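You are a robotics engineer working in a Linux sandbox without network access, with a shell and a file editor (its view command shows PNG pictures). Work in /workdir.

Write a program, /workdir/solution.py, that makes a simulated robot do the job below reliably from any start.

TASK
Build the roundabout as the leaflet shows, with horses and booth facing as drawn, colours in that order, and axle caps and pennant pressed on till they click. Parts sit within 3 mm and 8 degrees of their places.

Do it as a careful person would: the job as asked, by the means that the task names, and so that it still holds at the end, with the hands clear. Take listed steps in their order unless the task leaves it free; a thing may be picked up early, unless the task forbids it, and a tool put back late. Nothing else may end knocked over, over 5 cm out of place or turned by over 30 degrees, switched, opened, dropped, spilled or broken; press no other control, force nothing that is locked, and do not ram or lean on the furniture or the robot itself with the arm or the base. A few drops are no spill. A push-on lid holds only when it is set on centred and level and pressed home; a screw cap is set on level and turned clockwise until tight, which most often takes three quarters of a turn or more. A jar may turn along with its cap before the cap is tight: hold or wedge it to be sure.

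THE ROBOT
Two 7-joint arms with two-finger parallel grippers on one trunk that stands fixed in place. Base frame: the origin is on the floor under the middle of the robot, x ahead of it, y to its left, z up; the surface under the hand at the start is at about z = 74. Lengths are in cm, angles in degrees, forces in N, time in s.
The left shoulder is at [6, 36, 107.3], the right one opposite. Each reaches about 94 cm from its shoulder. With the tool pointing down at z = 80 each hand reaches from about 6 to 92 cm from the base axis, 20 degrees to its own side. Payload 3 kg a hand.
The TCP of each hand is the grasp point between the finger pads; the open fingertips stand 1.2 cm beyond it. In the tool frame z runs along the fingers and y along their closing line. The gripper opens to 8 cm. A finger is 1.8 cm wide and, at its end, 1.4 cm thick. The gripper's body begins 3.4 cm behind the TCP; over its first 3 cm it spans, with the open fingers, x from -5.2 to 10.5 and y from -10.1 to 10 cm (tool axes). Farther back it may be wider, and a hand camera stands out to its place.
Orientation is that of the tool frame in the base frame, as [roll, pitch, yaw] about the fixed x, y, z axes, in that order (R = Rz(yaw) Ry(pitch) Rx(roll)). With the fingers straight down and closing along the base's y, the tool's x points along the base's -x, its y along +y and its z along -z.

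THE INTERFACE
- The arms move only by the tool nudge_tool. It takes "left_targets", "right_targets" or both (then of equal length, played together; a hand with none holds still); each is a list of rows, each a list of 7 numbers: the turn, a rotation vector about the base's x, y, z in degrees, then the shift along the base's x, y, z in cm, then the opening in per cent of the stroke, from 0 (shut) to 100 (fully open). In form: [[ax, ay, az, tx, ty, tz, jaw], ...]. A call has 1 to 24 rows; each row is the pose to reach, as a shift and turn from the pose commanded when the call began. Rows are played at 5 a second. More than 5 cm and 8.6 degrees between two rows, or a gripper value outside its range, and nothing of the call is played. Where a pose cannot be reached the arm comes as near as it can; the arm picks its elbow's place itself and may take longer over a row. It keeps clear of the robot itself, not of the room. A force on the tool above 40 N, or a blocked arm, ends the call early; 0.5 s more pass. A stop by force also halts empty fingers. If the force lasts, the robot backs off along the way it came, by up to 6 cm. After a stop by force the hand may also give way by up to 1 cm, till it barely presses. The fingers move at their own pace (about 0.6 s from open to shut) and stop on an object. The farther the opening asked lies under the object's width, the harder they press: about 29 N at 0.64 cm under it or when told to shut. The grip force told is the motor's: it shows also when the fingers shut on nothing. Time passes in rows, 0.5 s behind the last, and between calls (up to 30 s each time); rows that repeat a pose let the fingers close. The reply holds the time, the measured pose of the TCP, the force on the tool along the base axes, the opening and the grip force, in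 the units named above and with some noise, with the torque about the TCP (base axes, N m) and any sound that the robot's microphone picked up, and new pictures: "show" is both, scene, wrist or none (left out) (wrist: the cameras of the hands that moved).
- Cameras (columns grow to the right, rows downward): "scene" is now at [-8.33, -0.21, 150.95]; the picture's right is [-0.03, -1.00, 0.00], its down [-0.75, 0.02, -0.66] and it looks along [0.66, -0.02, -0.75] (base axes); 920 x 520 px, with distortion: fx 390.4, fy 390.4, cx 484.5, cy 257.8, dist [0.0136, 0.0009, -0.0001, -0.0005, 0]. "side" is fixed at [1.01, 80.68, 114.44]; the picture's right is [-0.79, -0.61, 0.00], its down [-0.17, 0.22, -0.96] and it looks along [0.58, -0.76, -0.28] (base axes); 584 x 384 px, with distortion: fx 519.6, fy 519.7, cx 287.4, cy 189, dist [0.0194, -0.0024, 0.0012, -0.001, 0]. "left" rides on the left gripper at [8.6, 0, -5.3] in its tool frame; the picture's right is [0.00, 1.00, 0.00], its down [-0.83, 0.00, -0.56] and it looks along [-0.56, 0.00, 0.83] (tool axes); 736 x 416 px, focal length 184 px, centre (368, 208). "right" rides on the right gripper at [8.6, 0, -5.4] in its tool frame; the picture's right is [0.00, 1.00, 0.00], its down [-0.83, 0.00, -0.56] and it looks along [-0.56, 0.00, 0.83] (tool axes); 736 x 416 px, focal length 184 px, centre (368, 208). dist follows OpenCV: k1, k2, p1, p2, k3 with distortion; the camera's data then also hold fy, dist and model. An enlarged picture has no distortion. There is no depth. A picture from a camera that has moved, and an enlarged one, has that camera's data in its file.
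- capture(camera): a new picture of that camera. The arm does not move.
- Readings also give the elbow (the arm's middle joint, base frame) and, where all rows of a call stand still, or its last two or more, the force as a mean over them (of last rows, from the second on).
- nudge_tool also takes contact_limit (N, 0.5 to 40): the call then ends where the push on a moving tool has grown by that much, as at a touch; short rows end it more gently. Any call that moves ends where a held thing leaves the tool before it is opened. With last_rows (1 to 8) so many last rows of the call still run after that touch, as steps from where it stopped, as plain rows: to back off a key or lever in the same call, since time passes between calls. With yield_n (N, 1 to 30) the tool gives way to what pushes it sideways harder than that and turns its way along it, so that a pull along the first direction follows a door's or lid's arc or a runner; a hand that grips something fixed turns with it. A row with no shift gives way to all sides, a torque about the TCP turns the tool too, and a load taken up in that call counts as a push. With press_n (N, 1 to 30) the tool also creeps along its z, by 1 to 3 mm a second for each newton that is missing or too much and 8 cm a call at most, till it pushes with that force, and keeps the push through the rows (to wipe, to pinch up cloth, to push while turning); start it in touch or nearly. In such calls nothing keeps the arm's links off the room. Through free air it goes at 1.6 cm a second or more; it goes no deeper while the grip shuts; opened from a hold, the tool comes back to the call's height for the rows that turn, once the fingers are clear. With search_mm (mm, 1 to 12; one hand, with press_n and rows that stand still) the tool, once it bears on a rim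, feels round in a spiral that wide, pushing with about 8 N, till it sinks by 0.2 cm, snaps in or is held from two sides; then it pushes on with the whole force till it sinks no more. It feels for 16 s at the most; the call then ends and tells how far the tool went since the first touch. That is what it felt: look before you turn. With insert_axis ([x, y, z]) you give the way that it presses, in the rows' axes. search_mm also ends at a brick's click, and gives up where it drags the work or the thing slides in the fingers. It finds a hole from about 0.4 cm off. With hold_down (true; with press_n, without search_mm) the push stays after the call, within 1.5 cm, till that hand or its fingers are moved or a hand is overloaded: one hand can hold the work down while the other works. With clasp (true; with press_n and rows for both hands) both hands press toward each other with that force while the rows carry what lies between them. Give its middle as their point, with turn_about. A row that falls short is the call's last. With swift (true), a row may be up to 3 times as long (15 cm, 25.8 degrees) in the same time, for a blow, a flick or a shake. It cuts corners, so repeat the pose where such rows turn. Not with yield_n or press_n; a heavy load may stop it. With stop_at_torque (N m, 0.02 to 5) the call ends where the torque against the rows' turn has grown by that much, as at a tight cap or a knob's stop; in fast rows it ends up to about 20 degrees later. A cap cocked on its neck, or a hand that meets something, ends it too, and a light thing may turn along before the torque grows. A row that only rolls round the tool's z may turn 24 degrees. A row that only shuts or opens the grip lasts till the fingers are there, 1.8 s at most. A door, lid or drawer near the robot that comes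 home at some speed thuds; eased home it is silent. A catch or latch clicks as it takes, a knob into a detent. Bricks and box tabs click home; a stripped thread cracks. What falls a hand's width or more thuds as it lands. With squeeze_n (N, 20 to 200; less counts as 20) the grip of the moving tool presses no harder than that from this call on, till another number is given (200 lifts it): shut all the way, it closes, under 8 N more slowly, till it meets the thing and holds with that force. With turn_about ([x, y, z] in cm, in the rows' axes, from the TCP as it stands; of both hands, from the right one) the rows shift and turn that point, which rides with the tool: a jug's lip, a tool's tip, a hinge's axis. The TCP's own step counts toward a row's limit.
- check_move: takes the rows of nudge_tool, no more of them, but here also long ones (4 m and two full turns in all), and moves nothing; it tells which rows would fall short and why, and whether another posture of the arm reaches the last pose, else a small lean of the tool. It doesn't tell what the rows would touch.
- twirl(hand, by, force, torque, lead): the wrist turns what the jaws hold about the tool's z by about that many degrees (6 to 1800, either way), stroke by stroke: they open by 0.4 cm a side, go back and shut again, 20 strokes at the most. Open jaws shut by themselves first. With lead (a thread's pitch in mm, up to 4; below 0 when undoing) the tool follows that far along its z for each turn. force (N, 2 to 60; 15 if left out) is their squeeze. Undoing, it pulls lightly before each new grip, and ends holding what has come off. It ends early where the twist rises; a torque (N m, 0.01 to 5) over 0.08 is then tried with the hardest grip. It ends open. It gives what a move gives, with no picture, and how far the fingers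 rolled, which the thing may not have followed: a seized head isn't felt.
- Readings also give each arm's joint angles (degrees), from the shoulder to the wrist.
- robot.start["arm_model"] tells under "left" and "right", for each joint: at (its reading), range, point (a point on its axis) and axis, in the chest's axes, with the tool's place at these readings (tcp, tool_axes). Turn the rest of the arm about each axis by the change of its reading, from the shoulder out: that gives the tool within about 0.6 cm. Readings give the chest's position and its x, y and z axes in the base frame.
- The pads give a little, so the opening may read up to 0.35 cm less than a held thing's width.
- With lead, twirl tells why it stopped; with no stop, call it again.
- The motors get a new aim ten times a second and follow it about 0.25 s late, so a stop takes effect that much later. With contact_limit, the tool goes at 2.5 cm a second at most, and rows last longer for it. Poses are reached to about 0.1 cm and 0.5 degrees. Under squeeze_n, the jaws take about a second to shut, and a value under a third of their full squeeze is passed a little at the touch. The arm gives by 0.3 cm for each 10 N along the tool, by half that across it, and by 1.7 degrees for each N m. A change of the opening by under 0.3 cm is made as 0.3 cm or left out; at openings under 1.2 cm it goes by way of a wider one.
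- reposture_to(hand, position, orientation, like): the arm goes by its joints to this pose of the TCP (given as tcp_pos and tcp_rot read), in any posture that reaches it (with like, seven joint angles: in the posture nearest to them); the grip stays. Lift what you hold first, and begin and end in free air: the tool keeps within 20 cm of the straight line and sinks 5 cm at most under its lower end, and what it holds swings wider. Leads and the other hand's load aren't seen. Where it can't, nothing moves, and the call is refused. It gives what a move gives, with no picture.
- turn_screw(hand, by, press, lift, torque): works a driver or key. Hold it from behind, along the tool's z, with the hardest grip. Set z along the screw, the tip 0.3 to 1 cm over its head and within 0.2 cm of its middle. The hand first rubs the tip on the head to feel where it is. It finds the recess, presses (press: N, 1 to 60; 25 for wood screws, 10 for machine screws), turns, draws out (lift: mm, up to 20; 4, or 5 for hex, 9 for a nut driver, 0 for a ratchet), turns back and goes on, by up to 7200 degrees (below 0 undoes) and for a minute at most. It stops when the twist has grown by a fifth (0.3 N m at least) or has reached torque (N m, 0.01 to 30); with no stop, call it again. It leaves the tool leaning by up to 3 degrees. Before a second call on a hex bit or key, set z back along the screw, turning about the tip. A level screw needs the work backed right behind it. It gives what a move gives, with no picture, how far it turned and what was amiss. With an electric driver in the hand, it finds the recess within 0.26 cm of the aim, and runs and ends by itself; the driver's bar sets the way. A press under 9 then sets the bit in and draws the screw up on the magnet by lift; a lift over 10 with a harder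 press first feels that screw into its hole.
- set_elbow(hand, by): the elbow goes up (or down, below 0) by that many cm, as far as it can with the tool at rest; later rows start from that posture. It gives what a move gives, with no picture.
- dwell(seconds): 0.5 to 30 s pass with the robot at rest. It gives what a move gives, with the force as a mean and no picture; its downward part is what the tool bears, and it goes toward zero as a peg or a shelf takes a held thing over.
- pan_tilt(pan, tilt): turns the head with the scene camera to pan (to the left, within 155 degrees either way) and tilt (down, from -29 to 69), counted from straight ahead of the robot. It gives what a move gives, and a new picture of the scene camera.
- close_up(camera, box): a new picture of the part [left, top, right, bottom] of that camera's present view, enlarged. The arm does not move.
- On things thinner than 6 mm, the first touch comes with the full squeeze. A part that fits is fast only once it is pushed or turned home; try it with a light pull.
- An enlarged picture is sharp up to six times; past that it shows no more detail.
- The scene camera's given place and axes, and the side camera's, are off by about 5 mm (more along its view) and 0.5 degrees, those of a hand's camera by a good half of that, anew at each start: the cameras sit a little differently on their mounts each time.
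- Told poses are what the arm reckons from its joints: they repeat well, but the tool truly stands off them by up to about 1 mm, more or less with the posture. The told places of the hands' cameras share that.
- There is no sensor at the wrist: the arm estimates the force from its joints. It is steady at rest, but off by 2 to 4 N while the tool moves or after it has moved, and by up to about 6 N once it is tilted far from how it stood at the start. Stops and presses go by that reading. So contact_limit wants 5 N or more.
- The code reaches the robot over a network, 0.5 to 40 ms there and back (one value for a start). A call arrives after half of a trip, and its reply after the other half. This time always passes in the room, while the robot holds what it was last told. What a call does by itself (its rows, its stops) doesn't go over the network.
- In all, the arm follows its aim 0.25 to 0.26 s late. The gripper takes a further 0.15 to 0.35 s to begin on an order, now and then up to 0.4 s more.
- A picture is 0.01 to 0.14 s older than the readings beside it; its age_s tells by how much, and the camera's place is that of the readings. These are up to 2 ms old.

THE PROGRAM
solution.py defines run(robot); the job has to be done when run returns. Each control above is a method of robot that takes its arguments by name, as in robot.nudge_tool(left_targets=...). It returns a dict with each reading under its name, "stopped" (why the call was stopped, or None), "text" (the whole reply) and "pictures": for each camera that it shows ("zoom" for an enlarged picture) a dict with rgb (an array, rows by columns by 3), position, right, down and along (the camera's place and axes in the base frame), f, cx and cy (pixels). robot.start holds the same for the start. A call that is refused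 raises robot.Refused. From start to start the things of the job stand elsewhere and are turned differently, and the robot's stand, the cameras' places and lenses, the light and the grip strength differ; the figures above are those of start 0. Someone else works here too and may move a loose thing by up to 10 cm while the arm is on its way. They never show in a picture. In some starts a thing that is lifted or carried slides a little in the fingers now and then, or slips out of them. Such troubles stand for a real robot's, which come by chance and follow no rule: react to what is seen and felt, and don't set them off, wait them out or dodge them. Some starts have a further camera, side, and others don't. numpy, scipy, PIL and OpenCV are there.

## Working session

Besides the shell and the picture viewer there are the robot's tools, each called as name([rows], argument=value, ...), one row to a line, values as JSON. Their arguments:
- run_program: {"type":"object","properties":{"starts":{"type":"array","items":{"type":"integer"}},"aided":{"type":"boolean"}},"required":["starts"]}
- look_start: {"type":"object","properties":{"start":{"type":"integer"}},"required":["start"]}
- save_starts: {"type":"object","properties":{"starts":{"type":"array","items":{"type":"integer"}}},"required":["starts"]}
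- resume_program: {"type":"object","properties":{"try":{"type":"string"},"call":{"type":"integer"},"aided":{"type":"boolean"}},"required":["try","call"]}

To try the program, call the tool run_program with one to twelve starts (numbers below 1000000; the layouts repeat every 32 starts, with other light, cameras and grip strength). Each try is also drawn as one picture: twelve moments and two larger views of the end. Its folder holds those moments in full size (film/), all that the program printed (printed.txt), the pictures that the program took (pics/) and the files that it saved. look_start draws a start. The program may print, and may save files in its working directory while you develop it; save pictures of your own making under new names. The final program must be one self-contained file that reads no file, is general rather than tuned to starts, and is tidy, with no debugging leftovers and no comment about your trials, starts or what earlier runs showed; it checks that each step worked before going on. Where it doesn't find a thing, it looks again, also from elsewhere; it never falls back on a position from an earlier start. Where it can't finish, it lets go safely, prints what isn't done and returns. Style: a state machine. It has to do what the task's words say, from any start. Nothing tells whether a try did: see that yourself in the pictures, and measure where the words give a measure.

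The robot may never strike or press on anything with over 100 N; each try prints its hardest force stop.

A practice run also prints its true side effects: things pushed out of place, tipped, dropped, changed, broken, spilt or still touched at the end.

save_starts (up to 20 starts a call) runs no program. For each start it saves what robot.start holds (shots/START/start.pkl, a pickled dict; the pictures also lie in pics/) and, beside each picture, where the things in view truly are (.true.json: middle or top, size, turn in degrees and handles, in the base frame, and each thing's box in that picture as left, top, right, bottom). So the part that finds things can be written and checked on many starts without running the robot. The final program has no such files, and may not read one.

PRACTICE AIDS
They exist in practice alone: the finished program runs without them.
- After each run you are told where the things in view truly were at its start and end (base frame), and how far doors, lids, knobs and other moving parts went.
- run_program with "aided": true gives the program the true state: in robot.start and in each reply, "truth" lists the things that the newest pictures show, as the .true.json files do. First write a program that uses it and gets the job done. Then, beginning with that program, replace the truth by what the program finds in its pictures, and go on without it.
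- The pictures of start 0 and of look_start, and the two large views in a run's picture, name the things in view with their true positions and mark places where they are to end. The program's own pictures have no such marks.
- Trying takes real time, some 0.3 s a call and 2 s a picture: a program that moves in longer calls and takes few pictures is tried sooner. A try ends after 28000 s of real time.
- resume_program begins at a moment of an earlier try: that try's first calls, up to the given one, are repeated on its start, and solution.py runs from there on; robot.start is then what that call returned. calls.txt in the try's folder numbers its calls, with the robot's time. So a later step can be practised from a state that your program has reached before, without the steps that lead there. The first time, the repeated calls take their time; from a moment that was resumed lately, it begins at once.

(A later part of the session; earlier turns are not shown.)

```bash
cd /workdir; sed -n 1,520p solution.py
```

```text
"""Builds the model roundabout as its leaflet shows.

The head camera finds the base and the parts by fitting their meshes to its pictures. Then, step by
step, a hand takes the next part, measures it in the fingers and measures its pin with the hand
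camera, threads it on by touch and checks that it sits. A part that lies badly is first set down
upright, one that is shut in is freed, and one that has slipped or been moved is looked for again.
"""

import collections
import contextlib
import copy
import functools
import itertools
from dataclasses import dataclass, replace
from enum import Enum, auto
from typing import NamedTuple

import cv2
import numpy as np
from scipy.ndimage import grey_dilation
from scipy.optimize import least_squares
from scipy.spatial.transform import Rotation

X, Y, Z = np.eye(3)


# ---------------------------------------------------------------------------------------------
# Poses (4 x 4 matrices; cm and degrees)
# ---------------------------------------------------------------------------------------------

def pose(rotation, position):
    matrix = np.eye(4)
    matrix[:3, :3], matrix[:3, 3] = rotation, position
    return matrix


def shift(x=0.0, y=0.0, z=0.0):
    return pose(np.eye(3), (x, y, z))


def turn(axis, degrees=1.0):
    return pose(cv2.Rodrigues(np.radians(np.asarray(axis, float) * degrees))[0], (0, 0, 0))


def inverse(matrix):
    return pose(matrix[:3, :3].T, -matrix[:3, :3].T @ matrix[:3, 3])


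def carry(matrix, points):
    return np.asarray(points) @ matrix[:3, :3].T + matrix[:3, 3]


def nudged(matrix, step):
    """The pose shifted by step[:3] and turned about its own origin by step[3:], in outer axes."""
    return pose(turn(step[3:])[:3, :3] @ matrix[:3, :3], matrix[:3, 3] + step[:3])


def difference(start, end):
    """The step that nudges the one pose into the other."""
    spin = Rotation.from_matrix(end[:3, :3] @ start[:3, :3].T).as_rotvec(degrees=True)
    return np.concatenate([end[:3, 3] - start[:3, 3], spin])


def distance(start, end):
    """How far apart two poses are, ten degrees counting as a centimetre."""
    return length(difference(start, end) * (1, 1, 1, 0.1, 0.1, 0.1))


def raised(matrix, rise):
    return shift(z=rise) @ matrix


def spun(matrix, degrees, about):
    """The pose turned about the vertical through a point."""
    return shift(*about) @ turn(Z, degrees) @ shift(*np.negative(about)) @ matrix


def dot(one, other):
    return np.einsum("...i,...i", one, other)


def length(vector):
    return np.linalg.norm(vector, axis=-1)


def unit(vector):
    return vector / np.maximum(length(vector), 1e-12)[..., None]


def heading(vector):
    return np.degrees(np.arctan2(vector[1], vector[0]))


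def wrapped(degrees, period=360.0):
    return (degrees + period / 2) % period - period / 2


def tilt(matrix):
    """The angle between a pose's z axis and the vertical."""
    return np.degrees(np.arccos(np.clip(matrix[2, 2], -1, 1)))


# ---------------------------------------------------------------------------------------------
# Meshes
# ---------------------------------------------------------------------------------------------

RED, TEAL, GOLD, PURPLE, CREAM, GREY = range(6)


def lathe(profile, colours, at=(0.0, 0.0), sides=24):
    """A solid turned from a closed (radius, height) profile that runs outward along its foot.

    There is one colour for all, or one for each stretch of the profile; a tuple gives stripes."""
    angles = np.arange(sides) * 2 * np.pi / sides
    vertices = [(at[0] + max(r, 1e-3) * np.cos(a), at[1] + max(r, 1e-3) * np.sin(a), z)
                for r, z in profile for a in angles]
    faces = []
    for low in range(len(profile)):
        high = (low + 1) % len(profile)
        colour = colours[low] if isinstance(colours, list) else colours
        stripes = colour if isinstance(colour, tuple) else (colour,)
        for side in range(sides):
            following = (side + 1) % sides
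            corners = [low * sides + side, low * sides + following,
                       high * sides + following, high * sides + side]
            faces.append((corners, stripes[side * len(stripes) // sides]))
    return np.array(vertices), faces


def prism(outline, low, high, colour, frame=np.eye(4)):
    """A solid drawn out along the frame's z from an anticlockwise outline."""
    count = len(outline)
    vertices = carry(frame, [(x, y, z) for z in (low, high) for x, y in outline])
    faces = [(list(range(count))[::-1], colour), (list(range(count, 2 * count)), colour)]
    faces += [([i, (i + 1) % count, count + (i + 1) % count, count + i], colour)
              for i in range(count)]
    return vertices, faces


def rectangle(half_x, half_y, corner=0.0, steps=1, at=(0.0, 0.0)):
    """An outline with square, cut (one step) or rounded corners."""
    angles = np.linspace(0, np.pi / 2, steps + 1) if corner else [0.0]
    return [(at[0] + sx * (half_x - corner) + corner * np.cos(a + quarter * np.pi / 2),
             at[1] + sy * (half_y - corner) + corner * np.sin(a + quarter * np.pi / 2))
            for quarter, (sx, sy) in enumerate(((1, 1), (-1, 1), (-1, -1), (1, -1)))
            for a in angles]


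def circle(radius, at=(0.0, 0.0), sides=12):
    return [(at[0] + radius * np.cos(a), at[1] + radius * np.sin(a))
            for a in np.arange(sides) * 2 * np.pi / sides]


def patch(outline, height, colour, frame=np.eye(4)):
    """A flat mark, such as the mouth of a hole, that faces along the frame's z."""
    return (carry(frame, [(x, y, height + 0.002) for x, y in outline]),
            [(list(range(len(outline))), colour)])


def triangulate(points, normal):
    """Index triples that fill a flat polygon, by clipping its ears."""
    left, triangles = list(range(len(points))), []
    while len(left) > 4 or (len(left) == 4 and len(points) > 4):
        for k in range(len(left)):
            ear = [left[k - 1], left[k], left[(k + 1) % len(left)]]
            corners = points[ear]
            inward = np.cross(normal, np.roll(corners, -1, axis=0) - corners)
            others = points[[i for i in left if i not in ear]]
            inside = (((others[:, None] - corners) * inward).sum(-1) > 0).all(1)
            if (corners[2] - corners[0]) @ inward[0] > 0 and not inside.any():
                break
        triangles.append(ear)
        left.pop(k)
    return triangles + [[left[0], left[i], left[i + 1]] for i in range(1, len(left) - 1)]


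class Mesh:
    """Coloured triangles, and the edges between them that can show in a picture."""

    def __init__(self, *solids):
        triangles, colours, edges = [], [], []
        for vertices, faces in solids:
            sides = {}
            for corners, colour in faces:
                points = vertices[corners]
                normal = unit(np.cross(points, np.roll(points, -1, axis=0)).sum(0))
                for triple in triangulate(points, normal):
                    triangles.append(points[triple])
                    colours.append(colour)
                for pair in zip(corners, corners[1:] + corners[:1]):
                    sides.setdefault(tuple(sorted(pair)), []).append((normal, colour))
            for (a, b), meeting in sides.items():
                (first, colour), (second, other) = meeting[0], meeting[-1]
                sharp = len(meeting) == 1 or colour != other or first @ second < 0.8
                edges.append(np.concatenate([vertices[a], vertices[b], first, second, [sharp]]))
        triangles, edges = np.array(triangles), np.array(edges)
        areas = length(np.cross(triangles[:, 1] - triangles[:, 0], triangles[:, 2] - triangles[:, 0]))
        self.triangles, self.colours = triangles[areas > 1e-3], np.array(colours)[areas > 1e-3]
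        self.starts, self.ends = edges[:, 0:3], edges[:, 3:6]
        self.normals, self.sharp = (edges[:, 6:9], edges[:, 9:12]), edges[:, 12] > 0
        self.vertices = np.unique(self.triangles.reshape(-1, 3).round(3), axis=0)
        self.middle = (self.vertices.min(0) + self.vertices.max(0)) / 2
        self.radius = length(self.vertices - self.middle).max()

    @functools.cache
    def points(self, spacing):
        """Points all over the surface, about so far apart."""
        cloud = []
        for corners in self.triangles:
            sides = length(corners - np.roll(corners, 1, axis=0))
            apex, left, right = np.roll(corners, -sides.argmin() - 1, axis=0)
            out, over = np.meshgrid(*(np.linspace(0, 1, int(side / spacing) + 2)
                                      for side in (sides.max(), sides.min())))
            cloud.append(apex + out.reshape(-1, 1) * (left - apex + over.reshape(-1, 1) * (right - left)))
        cloud = np.concatenate([self.vertices, *cloud])
        cloud = cloud[np.argsort(-length(cloud - self.middle), kind="stable")]
        return cloud[np.unique(np.floor(cloud / spacing), axis=0, return_index=True)[1]]


def cast(triangles, rays):
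    """Along each ray from the origin: how many ray lengths to the first triangle, and which."""
    a, b, c = triangles.transpose(1, 0, 2)
    normals = np.cross(b - a, c - a)
    offsets = (normals * a).sum(1)
    facing = np.flatnonzero(offsets < 0)
    depth, which = np.full(len(rays), np.inf), np.full(len(rays), -1)
    a, b, c = a[facing], b[facing], c[facing]
    single = rays.astype(np.float32)
    inside = np.ones((len(rays), len(facing)), bool)
    for first, second in ((a, b), (b, c), (c, a)):
        inside &= single @ np.cross(first, second).astype(np.float32).T <= 0
    ray, face = np.nonzero(inside)
    face = facing[face]
    reach = offsets[face] / np.minimum((normals[face] * rays[ray]).sum(1), -1e-12)
    order = np.argsort(-reach)
    depth[ray[order]], which[ray[order]] = reach[order], face[order]
    return depth, which


# ---------------------------------------------------------------------------------------------
# The kit. A part's origin is the middle of its foot. The base's origin is the foot of the mast,
# with x to the right and y to the back as the leaflet draws it.
# ---------------------------------------------------------------------------------------------

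TABLE_HEIGHT = 74.0
PLATE_HEIGHT, MAST_HEIGHT, AXLE_HEIGHT, PIN_HEIGHT = 2.0, 13.0, 2.8, 0.9
IDLER_AXLE, CRANK_AXLE, BOOTH_PLACE = (5.5, 0.0), (8.6, 0.0), (8.3, 4.4)
HOLE_PITCH, DECK_FLOOR, HORSE_RING = 1.27, 0.2, 4.6
FRONT = turn(X, 90)


def polar(radius, degrees):
    return radius * np.cos(np.radians(degrees)), radius * np.sin(np.radians(degrees))


def hub(radius, bore, low, high, colour=GOLD, at=(0.0, 0.0)):
    return lathe([(bore, low), (radius, low), (radius, high - 0.045), (radius - 0.045, high),
                  (bore, high)], colour, at)


def pin(radius, low, high, at, colour=GREY):
    return lathe([(0, low), (radius, low), (radius, high - 0.17), (radius / 2, high), (0, high)],
                 colour, at, 12)


def base_mesh():
    outline = rectangle(8.69, 6.0, 0.5, 3, at=(1.7, 0.0))
    holes = [(1.7 + HOLE_PITCH * i, HOLE_PITCH * j) for i in range(-6, 7) for j in range(-4, 5)
             if j or i not in (-2, -1, 3, 5, 6)]
    return Mesh(prism(outline, -PLATE_HEIGHT, -0.004, GREY), patch(outline, -0.004, PURPLE),
                *(patch(circle(0.21, at, 10), 0, GREY) for at in holes),
                pin(0.3, 0, MAST_HEIGHT, (0, 0)),
                *(hub(0.49, 0.2, 0, 0.78, at=at) for at in (IDLER_AXLE, CRANK_AXLE)),
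                *(pin(0.2, 0.78, AXLE_HEIGHT, at) for at in (IDLER_AXLE, CRANK_AXLE)),
                *(pin(0.2, 0, PIN_HEIGHT, np.add(BOOTH_PLACE, (x, 0))) for x in (-0.8, 0.8)))


def gear_mesh(radius, hub_radius, bore, height, holes, hole_radius, hole_ring):
    disc = lathe([(hub_radius, 0), (radius, 0), (radius, 0.24), (hub_radius, 0.24)], GOLD, sides=36)
    return Mesh(disc, hub(hub_radius, bore, 0, height),
                *(patch(circle(hole_radius, polar(hole_ring, 360 * k / holes), 16), 0.24, GREY)
                  for k in range(holes)))


def deck_mesh():
    floor = lathe([(1.1, 0), (6.2, 0), (6.2, DECK_FLOOR), (5.89, DECK_FLOOR), (1.1, DECK_FLOOR)],
                  [PURPLE, PURPLE, PURPLE, CREAM, CREAM], sides=60)
    pins = [carry(turn(Z, 60 * k), (x, -HORSE_RING, 0))[:2] for k in range(6) for x in (-0.9, 0.9)]
    return Mesh(floor, hub(1.1, 0.35, 0, 2.0), *(pin(0.15, DECK_FLOOR, PIN_HEIGHT, at) for at in pins),
                *(patch(circle(0.22, polar(2.54, 30 * k), 10), DECK_FLOOR, GREY) for k in range(12)))


def horse_mesh(colour):
    body = [(-1.5, 1.18), (-1.34, 1.22), (-0.83, 1.94), (0.61, 1.94), (1.11, 1.62), (0.98, 1.31),
            (1.23, 1.21), (1.4, 1.72), (1.02, 2.08), (1.1, 2.92), (1.52, 2.74), (1.7, 2.87),
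            (1.15, 3.54), (1.05, 3.87), (0.9, 3.52), (0.3, 2.82), (-0.75, 2.76), (-1.25, 2.65),
            (-1.61, 2.77), (-1.7, 1.96), (-1.36, 2.52), (-1.13, 2.01)]
    saddle = rectangle(0.385, 0.35, 0.1, at=(-0.205, 2.57))
    return Mesh(prism(rectangle(1.51, 0.705, 0.3), 0, 0.77, CREAM),
                *(patch(circle(0.185, (x, 0)), 0.77, GREY) for x in (-0.9, 0.9)),
                prism(circle(0.187), 0.77, 1.94, GOLD), prism(body, -0.5, 0.5, colour, FRONT),
                prism(saddle, -0.53, 0.53, GOLD, FRONT))


def window_and_sign():
    return (patch(rectangle(0.95, 0.54, 0.25, 2, at=(0, 2.17)), 1.0, GREY, FRONT),
            patch(rectangle(1.0, 0.44, at=(0, 0.86)), 1.0, RED, FRONT))


def booth_mesh():
    return Mesh(prism(rectangle(1.4, 1.0, 0.1), 0, 3.2, CREAM),
                prism([(-1.5, 3.2), (1.5, 3.2), (0, 4.28)], -1.1, 1.1, RED, FRONT), *window_and_sign())


def crank_mesh():
    wheel = [(0.25, 0.875), (1.754, 0.875), (1.8, 0.921), (1.8, 1.024), (1.754, 1.07), (0.25, 1.07)]
    handle = [(0, 1.07), (0.345, 1.07), (0.345, 2.86), (0.25, 2.97), (0, 2.97)]
    return Mesh(lathe(wheel, RED, sides=32), lathe(handle, GREY, (1.35, 0), 16),
                lathe([(0.25, 0), (1.265, 0), (1.265, 0.875), (0.25, 0.875)], GREY))


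def drum_mesh(colour):
    return Mesh(lathe([(0.33, 0), (1.2, 0), (1.2, 2.19), (0.33, 2.19)], (colour, CREAM) * 6))


def canopy_mesh():
    return Mesh(lathe([(0.9, 0), (5.71, 0), (5.71, 0.57), (0.9, 1.8)], (RED, CREAM) * 8, sides=48),
                hub(0.9, 0.34, 1.6, 2.65))


def cap_mesh():
    return Mesh(lathe([(0, 0.85), (0.24, 0.85), (0.24, 0), (0.605, 0), (0.65, 0.045), (0.65, 0.945),
                       (0.5, 1.1), (0, 1.1)], TEAL))


def pennant_mesh():
    knob = [(0, 0.83), (0.35, 0.83), (0.35, 0), (0.65, 0), (0.7, 0.05), (0.7, 0.96), (0.57, 1.1), (0, 1.1)]
    pole = [(0, 1.1), (0.13, 1.1), (0.13, 3.66), (0.07, 3.72), (0, 3.72)]
    return Mesh(lathe(knob, GOLD), lathe(pole, GOLD, sides=12),
                prism([(0.12, 2.55), (1.7, 3.11), (0.12, 3.63)], -0.02, 0.02, TEAL, FRONT))


class Pinch(NamedTuple):
    """Where the fingers can hold a part."""
    point: tuple
    width: float
    closing: tuple = None   # None where it is round: then any direction across its axis will do
    cost: float = 0.0
    skew: float = 0.0       # by so many degrees the shutting fingers turn it on the table


@dataclass(eq=False)
class Kind:
    """A kind of part: its looks, the ways it can be held and the ways it can lie."""
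    name: str
    mesh: Mesh
    colour: int             # the colour that it is first looked for by
    patch_size: tuple       # between what widths (cm) a square of that patch's area lies
    period: float           # the turn after which it looks the same; 0 for any turn
    pinches: list
    downs: tuple = ()       # its own directions, other than its foot, that can point down at rest
    stands: float = 16.0    # the tilt from which it settles when it is let go

    def rests(self):
        """Its poses on a level top: upright first."""
        rests = [np.eye(4)]
        for down in self.downs:
            lying = pose(Rotation.align_vectors([-Z], [unit(np.array(down, float))])[0].as_matrix(), (0, 0, 0))
            rests.append(shift(z=-carry(lying, self.mesh.vertices)[:, 2].min()) @ lying)
        return rests


def askew(pinch, *angles):
    """A pinch on flat faces, and the same with the fingers coming down askew by each angle."""
    return [pinch] + [pinch._replace(cost=pinch.cost + angle / 6, skew=sign * angle)
                      for angle in angles for sign in (-1, 1)]


def horse_kind(name, colour):
    pinches = [*askew(Pinch((-0.1, 0, 2.4), 1.05, Y), 18, 32), Pinch((0, 0, 2.6), 3.35, X, 5.0),
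               *askew(Pinch((-0.6, 0, 1.46), 2.92, Z, 6.0), 20)]
    return Kind(name, horse_mesh(colour), colour, (0.8, 3.2), 360, pinches,
                ((0, 1, 0.07), (0, -1, 0.07), (1, 0, -0.07), (-1, 0, -0.1), (-0.38, 0, 0.92)), 20.0)


def drum_kind(name, colour):
    return Kind(name, drum_mesh(colour), colour, (0.7, 3.0), 60,
                [Pinch((0, 0, 1.45), 2.4), *askew(Pinch((0, 0, 1.1), 2.2, Z, 4.0), 20)], (X,), 25.0)


BASE, BOOTH_FRONT = base_mesh(), Mesh(*window_and_sign())
BOOTH = Kind("pay booth", booth_mesh(), RED, (1.0, 4.0), 360,
             [*askew(Pinch((0, 0, 1.85), 2.0, Y), 15), *askew(Pinch((0, 0, 1.85), 2.8, X), 15),
              Pinch((0, 0, 2.14), 4.28, Z, 6.0)],
             ((0, 1, -0.03), (0, -1, -0.03), (1, 0, -0.03), (-1, 0, -0.03), (0.58, 0, 0.81), (-0.58, 0, 0.81)))
COLLAR = Kind("thrust collar", Mesh(hub(0.9, 0.35, 0, 0.8, GREY)), GREY, (0.2, 1.8), 0,
              [Pinch((0, 0, 0.55), 1.8), *askew(Pinch((0, 0, 0.4), 0.8, Z, 4.0), 20)], (X,), 40.0)
GEAR = Kind("large gear", gear_mesh(3.54, 0.9, 0.35, 2.4, 6, 0.715, 2.165), GOLD, (3.5, 7.0), 60,
            [Pinch((0, 0, 1.7), 1.8), Pinch((0, 0, 0.12), 7.08, cost=4.0)], (Z, (0.63, 0, 0.78)), 68.0)
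IDLER = Kind("idler gear", gear_mesh(1.82, 0.65, 0.24, 1.1, 4, 0.373, 1.14), GOLD, (1.6, 4.2), 90,
             [Pinch((0, 0, 0.8), 1.3), Pinch((0, 0, 0.12), 3.64, cost=4.0)], (Z, (0.57, 0, 0.82)), 68.0)
CRANK = Kind("crank wheel", crank_mesh(), RED, (1.6, 4.0), 360, [Pinch((0, 0, 0.97), 3.6)],
             ((-0.55, 0, 0.83), (0.6, 0.74, 0.31), (0.6, -0.74, 0.31)), 45.0)
CAP = Kind("axle cap", cap_mesh(), TEAL, (0.7, 2.0), 0,
           [Pinch((0, 0, 0.6), 1.3), Pinch((0, 0, 0.35), 1.3, cost=1.0), *askew(Pinch((0, 0, 0.55), 1.1, Z, 4.0), 20)],
           (X, Z), 25.0)
DECK = Kind("deck", deck_mesh(), GOLD, (1.5, 3.5), 60, [Pinch((0, 0, 1.4), 2.2)])
RED_HORSE = horse_kind("red horse", RED)
TEAL_HORSE = horse_kind("teal horse", TEAL)
YELLOW_HORSE = horse_kind("yellow horse", GOLD)
PURPLE_DRUM = drum_kind("purple drum", PURPLE)
RED_DRUM = drum_kind("red drum", RED)
CANOPY = Kind("canopy", canopy_mesh(), GOLD, (0.9, 2.6), 45, [Pinch((0, 0, 2.35), 1.8)])
PENNANT = Kind("pennant", pennant_mesh(), GOLD, (0.8, 2.2), 360,
               [Pinch((0, 0, 0.55), 1.4), Pinch((0, 0, 1.86), 3.72, Z, 4.0)],
               ((0.36, 0.93, 0), (0.36, -0.93, 0)), 22.0)


@dataclass(eq=False)
class Seat:
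    """A part's place in the base's frame."""
    kind: Kind
    pose: np.ndarray
    entry: float            # the height of the tip of the pin that it goes on
    fall: float = 0.15      # how far it may slide down after it is let go
    pressed: bool = False
    on_deck: bool = False

    @property
    def on_mast(self):
        return self.entry == MAST_HEIGHT

    @property
    def on_two_pins(self):
        return self.on_deck or self.kind is BOOTH


DECK_HEIGHT = 3.2


def mast_seat(kind, height):
    return Seat(kind, shift(z=height), MAST_HEIGHT, fall=3.0)


def horse_seat(kind, slot):
    where = turn(Z, 60 * slot) @ shift(0, -HORSE_RING, DECK_HEIGHT + DECK_FLOOR)
    return Seat(kind, where, DECK_HEIGHT + PIN_HEIGHT, on_deck=True)


# The leaflet's steps, in their order. The slots count anticlockwise from the front of the deck.
SEATS = [
    Seat(BOOTH, shift(*BOOTH_PLACE), PIN_HEIGHT), mast_seat(COLLAR, 0.0),
    mast_seat(GEAR, 0.8), Seat(IDLER, shift(*IDLER_AXLE, 0.8), AXLE_HEIGHT, fall=0.5),
    Seat(CRANK, shift(*CRANK_AXLE, 0.8), AXLE_HEIGHT, fall=0.5),
    *(Seat(CAP, shift(*axle, 1.92), AXLE_HEIGHT, fall=0.0, pressed=True) for axle in (IDLER_AXLE, CRANK_AXLE)),
    mast_seat(DECK, DECK_HEIGHT),
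    horse_seat(RED_HORSE, 3), horse_seat(RED_HORSE, 0),
    horse_seat(YELLOW_HORSE, 2), horse_seat(YELLOW_HORSE, 5),
    horse_seat(TEAL_HORSE, 4), horse_seat(TEAL_HORSE, 1),
    mast_seat(PURPLE_DRUM, 5.2), mast_seat(RED_DRUM, 7.4),
    mast_seat(CANOPY, 9.6),
    Seat(PENNANT, shift(z=12.25), MAST_HEIGHT, fall=0.0, pressed=True),
]
DECK_SEAT, CANOPY_SEAT = (seat for seat in SEATS if seat.kind in (DECK, CANOPY))


# ---------------------------------------------------------------------------------------------
# Pictures, and fitting meshes to their edges
# ---------------------------------------------------------------------------------------------

def told_camera(picture):
    axes = np.column_stack([picture["right"], picture["down"], picture["along"]])
    return pose(Rotation.from_matrix(axes).as_matrix(), picture["position"])


# Each colour is a stretch, and a width round it, in the plane of log(red / green) and
# log(blue / green) that has the table's hue at zero.
HUES = {RED: ((0.5, -0.07), (1.6, -0.16), 0.14), TEAL: ((-0.26, -0.01), (-1.0, -0.03), 0.11),
        GOLD: ((0.18, -0.52), (0.3, -1.4), 0.15), PURPLE: ((0.17, 0.15), (0.36, 0.42), 0.09),
        CREAM: ((0.09, -0.16), (0.11, -0.24), 0.09), GREY: ((0.0, 0.0), (0.04, -0.03), 0.08)}
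DIRECTIONS = 8
EDGE_SLOPE = 0.04
EDGE_TRUST = 0.1


class View:
    """A picture with the pose of its camera and the table's hue as that camera sees it."""

    def __init__(self, picture, camera, table_hue=None, tool=None):
        self.rgb, self.camera, self.table_hue, self.tool = picture["rgb"], camera, table_hue, tool
        self.focal, self.centre = picture["f"], np.array([picture["cx"], picture["cy"]]) - 0.5
        self.size = np.array(self.rgb.shape[1::-1])
        self.screens, self.smaller = [], {}

    def shades(self):
        return np.log(cv2.GaussianBlur(self.rgb.astype(np.float32), (0, 0), 0.8) + 16)

    def hues(self):
        return self.shades[..., ::2] - self.shades[..., 1:2]

    def commonest_hue(self, but=()):
        """The hue that most of the picture has, outside some meshes at their poses."""
        hues = self.hues[::3, ::3][silhouette(self, but)[::3, ::3] == 0]
        hue = np.median(hues, axis=0)
        for width in (0.1, 0.05, 0.03, 0.03):
            hue = np.average(hues, axis=0, weights=1 / (1 + (length(hues - hue) / width) ** 4))
        return hue

    def colours(self):
        """For each colour, how much each pixel looks like it."""
        likeness = np.empty((len(HUES), *self.rgb.shape[:2]), np.float16)
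        for colour, entries in HUES.items():
            start, end, width = map(np.float32, entries)
            miss = self.hues - (np.float32(self.table_hue) + start)
            miss -= np.clip(miss @ (end - start) / length(end - start) ** 2, 0, 1)[..., None] * (end - start)
            likeness[colour] = 1 / (1 + (dot(miss, miss) / width ** 2) ** 2)
```

run_program(starts=[246382,180584,261408,856848,557862])

```text
start 246382: the program ran to its end; ended at 925 s after 578 calls; force stops 0; side effects: none; picture: runs/044_start246382/film.png
truly, at the start (base frame, cm): thrust collar middle [80.6, 29.7, 74.4], turned -169.0 degrees; large gear middle [55.6, 21.8, 75.2], turned 119.0 degrees; idler gear middle [39.5, 11.4, 74.5], turned 55.0 degrees; red crank wheel middle [67.8, -15.6, 75.5], turned -16.0 degrees; pay booth middle [60.2, -19.6, 76.1], turned 96.0 degrees; roundabout deck middle [70.4, 24.5, 75.0], turned -179.0 degrees; red horse middle [62.5, -9.7, 75.9], turned 70.0 degrees; teal horse middle [79.9, -24.3, 75.9], turned -17.0 degrees; yellow horse middle [55.3, 10.9, 75.9], turned -95.0 degrees; red horse middle [74.0, -17.0, 75.9], turned 180.0 degrees; teal horse middle [51.9, 4.0, 75.9], turned -124.0 degrees; yellow horse middle [76.6, 9.2, 75.9], turned -121.0 degrees; purple striped drum middle [75.3, -6.5, 75.1], turned 95.0 degrees; red striped drum middle [46.1, 9.6, 75.1], turned 146.0 degrees; striped canopy middle [86.9, -34.6, 75.3], turned 24.0 degrees; axle cap middle [80.0, -14.7, 74.5], turned -49.0 degrees
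truly, at the end (base frame, cm): thrust collar middle [64.7, 8.0, 76.4], turned 176.0 degrees; large gear middle [64.7, 8.0, 78.0], turned -30.0 degrees; idler gear middle [64.7, 2.5, 77.3], turned -1.0 degrees; red crank wheel middle [64.7, -0.6, 78.3], turned -90.0 degrees; pay booth middle [69.1, -0.3, 78.1], turned -90.0 degrees; roundabout deck middle [64.7, 8.0, 80.2], turned -29.0 degrees; red horse middle [69.3, 8.1, 81.3], turned 91.0 degrees; teal horse middle [62.5, 3.9, 81.3], turned -29.0 degrees; yellow horse middle [67.1, 4.0, 81.3], turned 31.0 degrees; red horse middle [60.1, 7.9, 81.3], turned -90.0 degrees; teal horse middle [66.9, 12.0, 81.3], turned 151.0 degrees; yellow horse middle [62.4, 11.9, 81.3], turned -149.0 degrees; purple striped drum middle [64.7, 8.0, 82.3], turned 150.0 degrees; red striped drum middle [64.7, 8.0, 84.5], turned -30.0 degrees; striped canopy middle [64.7, 8.0, 86.9], turned -45.0 degrees; axle cap middle [64.7, 2.5, 78.5], turned 85.0 degrees
The roundabout is built.

start 180584: the program ran to its end; ended at 920 s after 593 calls; force stops 0; side effects: none; picture: runs/044_start180584/film.png
truly, at the start (base frame, cm): thrust collar middle [62.9, -10.1, 74.4], turned -27.0 degrees; large gear middle [41.1, 20.8, 75.2], turned 142.0 degrees; idler gear middle [72.5, -6.9, 74.5], turned 142.0 degrees; red crank wheel middle [57.8, 24.3, 75.5], turned -64.0 degrees; pay booth middle [51.5, -2.2, 76.1], turned -48.0 degrees; roundabout deck middle [72.2, 28.4, 75.0], turned -156.0 degrees; red horse middle [40.3, -11.7, 75.9], turned -148.0 degrees; teal horse middle [75.3, 15.9, 75.9], turned -33.0 degrees; yellow horse middle [41.1, -22.8, 75.9], turned -116.0 degrees; red horse middle [50.2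, 12.2, 75.9], turned -60.0 degrees; teal horse middle [61.3, -38.7, 75.9], turned 124.0 degrees; yellow horse middle [67.5, -32.9, 75.9], turned 70.0 degrees; purple striped drum middle [46.1, -12.6, 75.1], turned 57.0 degrees; red striped drum middle [77.1, 5.2, 75.1], turned 20.0 degrees; striped canopy middle [84.5, -33.8, 75.3], turned -98.0 degrees; axle cap middle [66.5, -20.3, 74.5], turned -116.0 degrees
truly, at the end (base frame, cm): thrust collar middle [64.7, 8.0, 76.4], turned 33.0 degrees; large gear middle [64.7, 8.0, 78.0], turned 30.0 degrees; idler gear middle [64.7, 2.5, 77.3], turned 90.0 degrees; red crank wheel middle [64.7, -0.6, 78.3], turned -90.0 degrees; pay booth middle [69.1, -0.3, 78.1], turned -90.0 degrees; roundabout deck middle [64.7, 8.0, 80.2], turned 30.0 degrees; red horse middle [69.4, 8.0, 81.3], turned 90.0 degrees; teal horse middle [62.5, 4.0, 81.3], turned -30.0 degrees; yellow horse middle [67.1, 4.0, 81.3], turned 29.0 degrees; red horse middle [60.1, 8.0, 81.3], turned -91.0 degrees; teal horse middle [67.0, 12.0, 81.3], turned 150.0 degrees; yellow horse middle [62.4, 12.0, 81.3], turned -151.0 degrees; purple striped drum middle [64.7, 8.0, 82.3], turned 30.0 degrees; red striped drum middle [64.7, 8.0, 84.5], turned -90.0 degrees; striped canopy middle [64.7, 8.0, 86.9], turned -135.0 degrees; axle cap middle [64.7, -0.6, 78.5], turned 155.0 degrees
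The roundabout is built.

start 261408: the program ran to its end; ended at 934 s after 599 calls; force stops 0; side effects: none; picture: runs/044_start261408/film.png
truly, at the start (base frame, cm): thrust collar middle [63.5, -6.8, 74.4], turned 61.0 degrees; large gear middle [44.8, 17.3, 75.2], turned 26.0 degrees; idler gear middle [43.0, -3.0, 74.5], turned -12.0 degrees; red crank wheel middle [53.0, -29.7, 75.5], turned 108.0 degrees; pay booth middle [42.5, -9.6, 76.1], turned 164.0 degrees; roundabout deck middle [63.5, 29.1, 75.0], turned -28.0 degrees; red horse middle [54.2, 9.0, 75.9], turned 98.0 degrees; teal horse middle [71.7, -27.4, 75.9], turned 158.0 degrees; yellow horse middle [75.5, -5.9, 75.9], turned -77.0 degrees; red horse middle [80.2, -7.5, 75.9], turned -162.0 degrees; teal horse middle [46.4, 7.1, 75.9], turned 178.0 degrees; yellow horse middle [65.7, -15.8, 75.9], turned -149.0 degrees; purple striped drum middle [50.5, -17.8, 75.1], turned 42.0 degrees; red striped drum middle [58.7, -12.6, 75.1], turned 60.0 degrees; striped canopy middle [82.7, -31.7, 75.3], turned -91.0 degrees; axle cap middle [71.7, -20.4, 74.5], turned 88.0 degrees
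truly, at the end (base frame, cm): thrust collar middle [64.7, 8.0, 76.4], turned -59.0 degrees; large gear middle [64.7, 8.0, 78.0], turned -30.0 degrees; idler gear middle [64.7, 2.5, 77.3], turned 90.0 degrees; red crank wheel middle [64.7, -0.6, 78.3], turned -90.0 degrees; pay booth middle [69.1, -0.3, 78.1], turned -90.0 degrees; roundabout deck middle [64.7, 8.0, 80.2], turned -30.0 degrees; red horse middle [60.2, 7.9, 81.3], turned -90.0 degrees; teal horse middle [62.5, 4.0, 81.3], turned -30.0 degrees; yellow horse middle [62.4, 11.9, 81.3], turned -149.0 degrees; red horse middle [69.4, 8.0, 81.3], turned 90.0 degrees; teal horse middle [67.0, 12.0, 81.3], turned 150.0 degrees; yellow horse middle [67.1, 4.0, 81.3], turned 30.0 degrees; purple striped drum middle [64.7, 8.0, 82.3], turned -30.0 degrees; red striped drum middle [64.7, 8.0, 84.5], turned 90.0 degrees; striped canopy middle [64.7, 8.0, 86.9], turned -90.0 degrees; axle cap middle [64.7, -0.6, 78.5], turned -17.0 degrees
The roundabout is built.

start 856848: the program ran to its end; ended at 940 s after 607 calls; force stops 0; side effects: none; picture: runs/044_start856848/film.png
truly, at the start (base frame, cm): thrust collar middle [60.3, 26.8, 74.4], turned 39.0 degrees; large gear middle [52.8, 17.8, 75.2], turned -145.0 degrees; idler gear middle [66.5, 16.0, 74.5], turned 71.0 degrees; red crank wheel middle [51.1, 0.5, 75.5], turned 175.0 degrees; pay booth middle [82.5, -20.0, 76.1], turned 74.0 degrees; roundabout deck middle [77.9, 26.6, 75.0], turned -4.0 degrees; red horse middle [64.2, -14.9, 75.9], turned -96.0 degrees; teal horse middle [81.6, 8.0, 75.9], turned -98.0 degrees; yellow horse middle [45.9, 4.9, 75.9], turned 97.0 degrees; red horse middle [64.1, -19.9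, 75.9], turned 144.0 degrees; teal horse middle [55.0, -12.7, 75.9], turned -121.0 degrees; yellow horse middle [79.2, -25.6, 75.9], turned -119.0 degrees; purple striped drum middle [83.6, 0.2, 75.1], turned -86.0 degrees; red striped drum middle [69.1, -21.9, 75.1], turned 158.0 degrees; striped canopy middle [68.8, -32.1, 75.3], turned 179.0 degrees; axle cap middle [54.6, 9.6, 74.5], turned 88.0 degrees
truly, at the end (base frame, cm): thrust collar middle [69.7, 3.0, 76.4], turned 8.0 degrees; large gear middle [69.7, 3.0, 78.0], turned 150.0 degrees; idler gear middle [69.7, -2.5, 77.3], turned 0.0 degrees; red crank wheel middle [69.7, -5.6, 78.3], turned -90.0 degrees; pay booth middle [74.1, -5.3, 78.1], turned -90.0 degrees; roundabout deck middle [69.7, 3.0, 80.2], turned 149.0 degrees; red horse middle [74.3, 3.0, 81.3], turned 89.0 degrees; teal horse middle [72.0, 7.0, 81.3], turned 149.0 degrees; yellow horse middle [72.0, -0.9, 81.3], turned 29.0 degrees; red horse middle [65.1, 3.0, 81.3], turned -90.0 degrees; teal horse middle [67.4, -1.0, 81.3], turned -30.0 degrees; yellow horse middle [67.4, 7.0, 81.3], turned -150.0 degrees; purple striped drum middle [69.7, 3.0, 82.3], turned -30.0 degrees; red striped drum middle [69.7, 3.1, 84.5], turned 90.0 degrees; striped canopy middle [69.7, 3.0, 86.9], turned -136.0 degrees; axle cap middle [69.7, -2.5, 78.5], turned 147.0 degrees
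The roundabout is built.

start 557862: the program ran to its end; ended at 982 s after 637 calls; force stops 0; side effects: none; picture: runs/044_start557862/film.png
truly, at the start (base frame, cm): thrust collar middle [65.1, 26.7, 74.4], turned -79.0 degrees; large gear middle [50.4, 8.5, 75.2], turned 115.0 degrees; idler gear middle [52.6, -5.3, 74.5], turned -41.0 degrees; red crank wheel middle [66.9, -19.2, 75.5], turned 140.0 degrees; pay booth middle [85.7, -2.7, 76.1], turned 46.0 degrees; roundabout deck middle [78.8, 24.4, 75.0], turned -15.0 degrees; red horse middle [58.9, -11.9, 75.9], turned 69.0 degrees; teal horse middle [76.9, -17.9, 75.9], turned 159.0 degrees; yellow horse middle [49.2, -19.9, 75.9], turned -6.0 degrees; red horse middle [80.3, -6.8, 75.9], turned 162.0 degrees; teal horse middle [60.0, -29.3, 75.9], turned -164.0 degrees; yellow horse middle [70.0, -12.3, 75.9], turned 96.0 degrees; purple striped drum middle [59.2, -4.2, 75.1], turned -135.0 degrees; red striped drum middle [81.7, 5.1, 75.1], turned 131.0 degrees; striped canopy middle [89.0, -39.2, 75.3], turned 81.0 degrees; axle cap middle [64.7, 15.2, 74.5], turned -17.0 degrees
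truly, at the end (base frame, cm): thrust collar middle [69.7, 3.0, 76.4], turned 146.0 degrees; large gear middle [69.7, 3.0, 78.0], turned 90.0 degrees; idler gear middle [69.7, -2.5, 77.3], turned -180.0 degrees; red crank wheel middle [69.7, -5.6, 78.3], turned -90.0 degrees; pay booth middle [74.1, -5.3, 78.1], turned -90.0 degrees; roundabout deck middle [69.7, 3.0, 80.2], turned 30.0 degrees; red horse middle [74.3, 3.1, 81.3], turned 90.0 degrees; teal horse middle [72.0, 7.0, 81.3], turned 150.0 degrees; yellow horse middle [67.4, 7.0, 81.3], turned -150.0 degrees; red horse middle [65.1, 2.9, 81.3], turned -91.0 degrees; teal horse middle [67.5, -1.0, 81.3], turned -31.0 degrees; yellow horse middle [72.1, -0.9, 81.3], turned 29.0 degrees; purple striped drum middle [69.7, 3.1, 82.3], turned -30.0 degrees; red striped drum middle [69.7, 3.0, 84.5], turned 90.0 degrees; striped canopy middle [69.7, 3.0, 86.9], turned 45.0 degrees; axle cap middle [69.7, -5.6, 78.5], turned 12.0 degrees
The red horse slipped out of the fingers.
The roundabout is built.
```

View /workdir/runs/044_start246382/film.png

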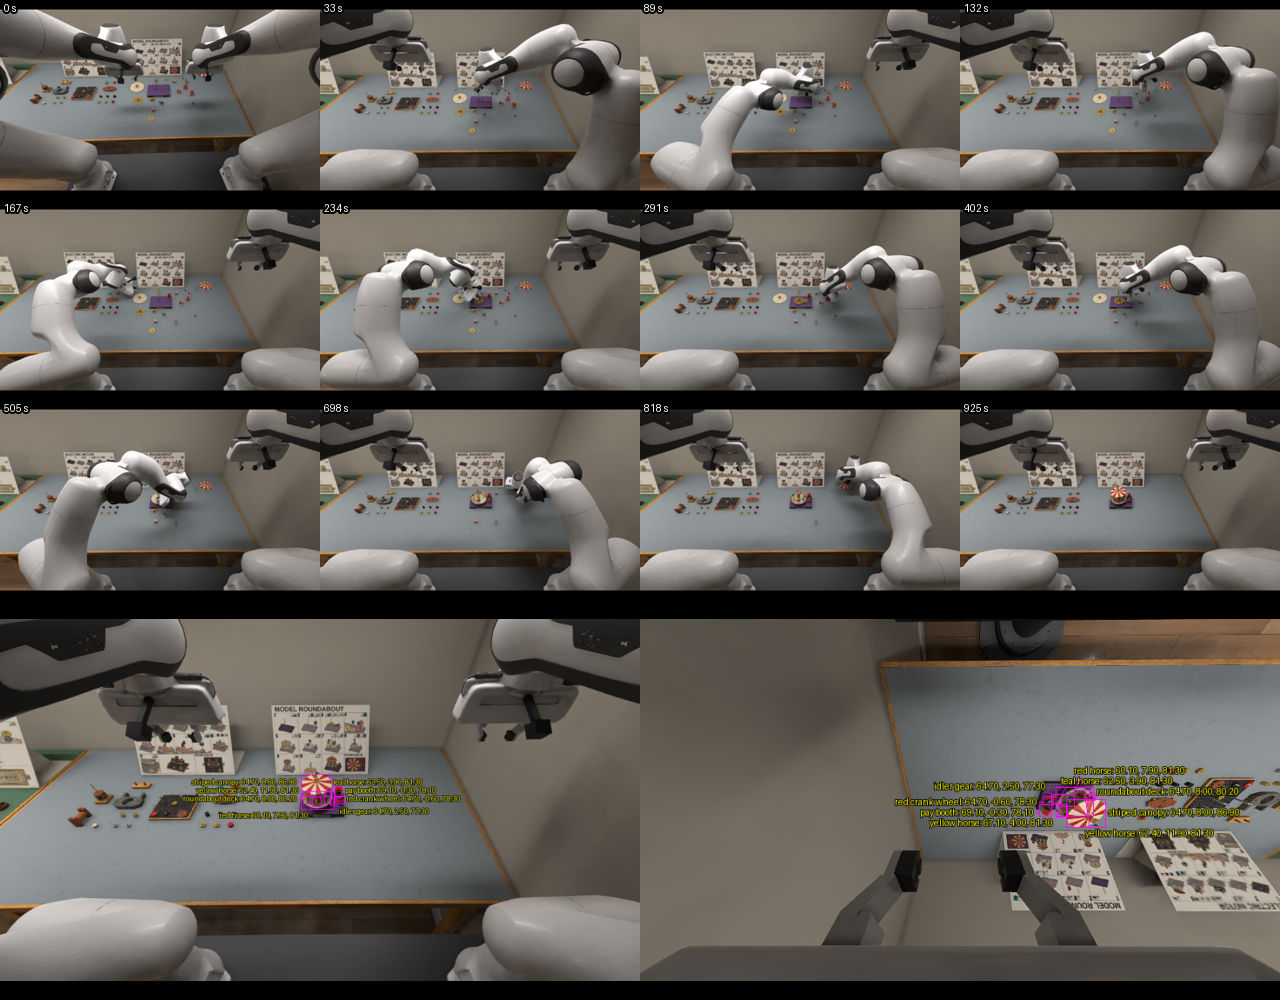

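```bash
cd /workdir; ls runs/044_start246382 runs/044_start246382/film; for d in runs/044*; do echo $d; cat $d/printed.txt | cut -c1-200; grep -ci click $d/calls.txt; done; tail -25 runs/044_start246382/calls.txt | cut -c1-220
```

```text
runs/044_start246382:
calls.txt
film
film.png
pics
printed.txt
solution.py

runs/044_start246382/film:
00_0s.png
01_33s.png
02_89s.png
03_132s.png
04_167s.png
05_234s.png
06_291s.png
07_402s.png
08_505s.png
09_698s.png
10_818s.png
11_925s.png
runs/044_start180584
The roundabout is built.
0
runs/044_start246382
The roundabout is built.
0
runs/044_start261408
The roundabout is built.
0
runs/044_start557862
The red horse slipped out of the fingers.
The roundabout is built.
0
runs/044_start856848
The roundabout is built.
0
554 887.0 s reposture_to
555 890.1 s nudge_tool
556 890.2 s check_move
557 890.2 s close_up
558 892.7 s nudge_tool
559 894.3 s nudge_tool
560 896.2 s nudge_tool
561 897.4 s nudge_tool
562 897.4 s close_up
563 899.0 s nudge_tool
564 901.8 s reposture_to
565 903.7 s nudge_tool
566 903.7 s check_move
567 903.8 s close_up
568 904.0 s close_up
569 905.7 s nudge_tool
570 908.3 s nudge_tool
571 911.4 s nudge_tool
572 914.6 s nudge_tool
573 917.2 s nudge_tool
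574 919.0 s nudge_tool
575 921.0 s nudge_tool
576 921.0 s close_up
577 922.5 s nudge_tool
578 925.1 s reposture_to
```

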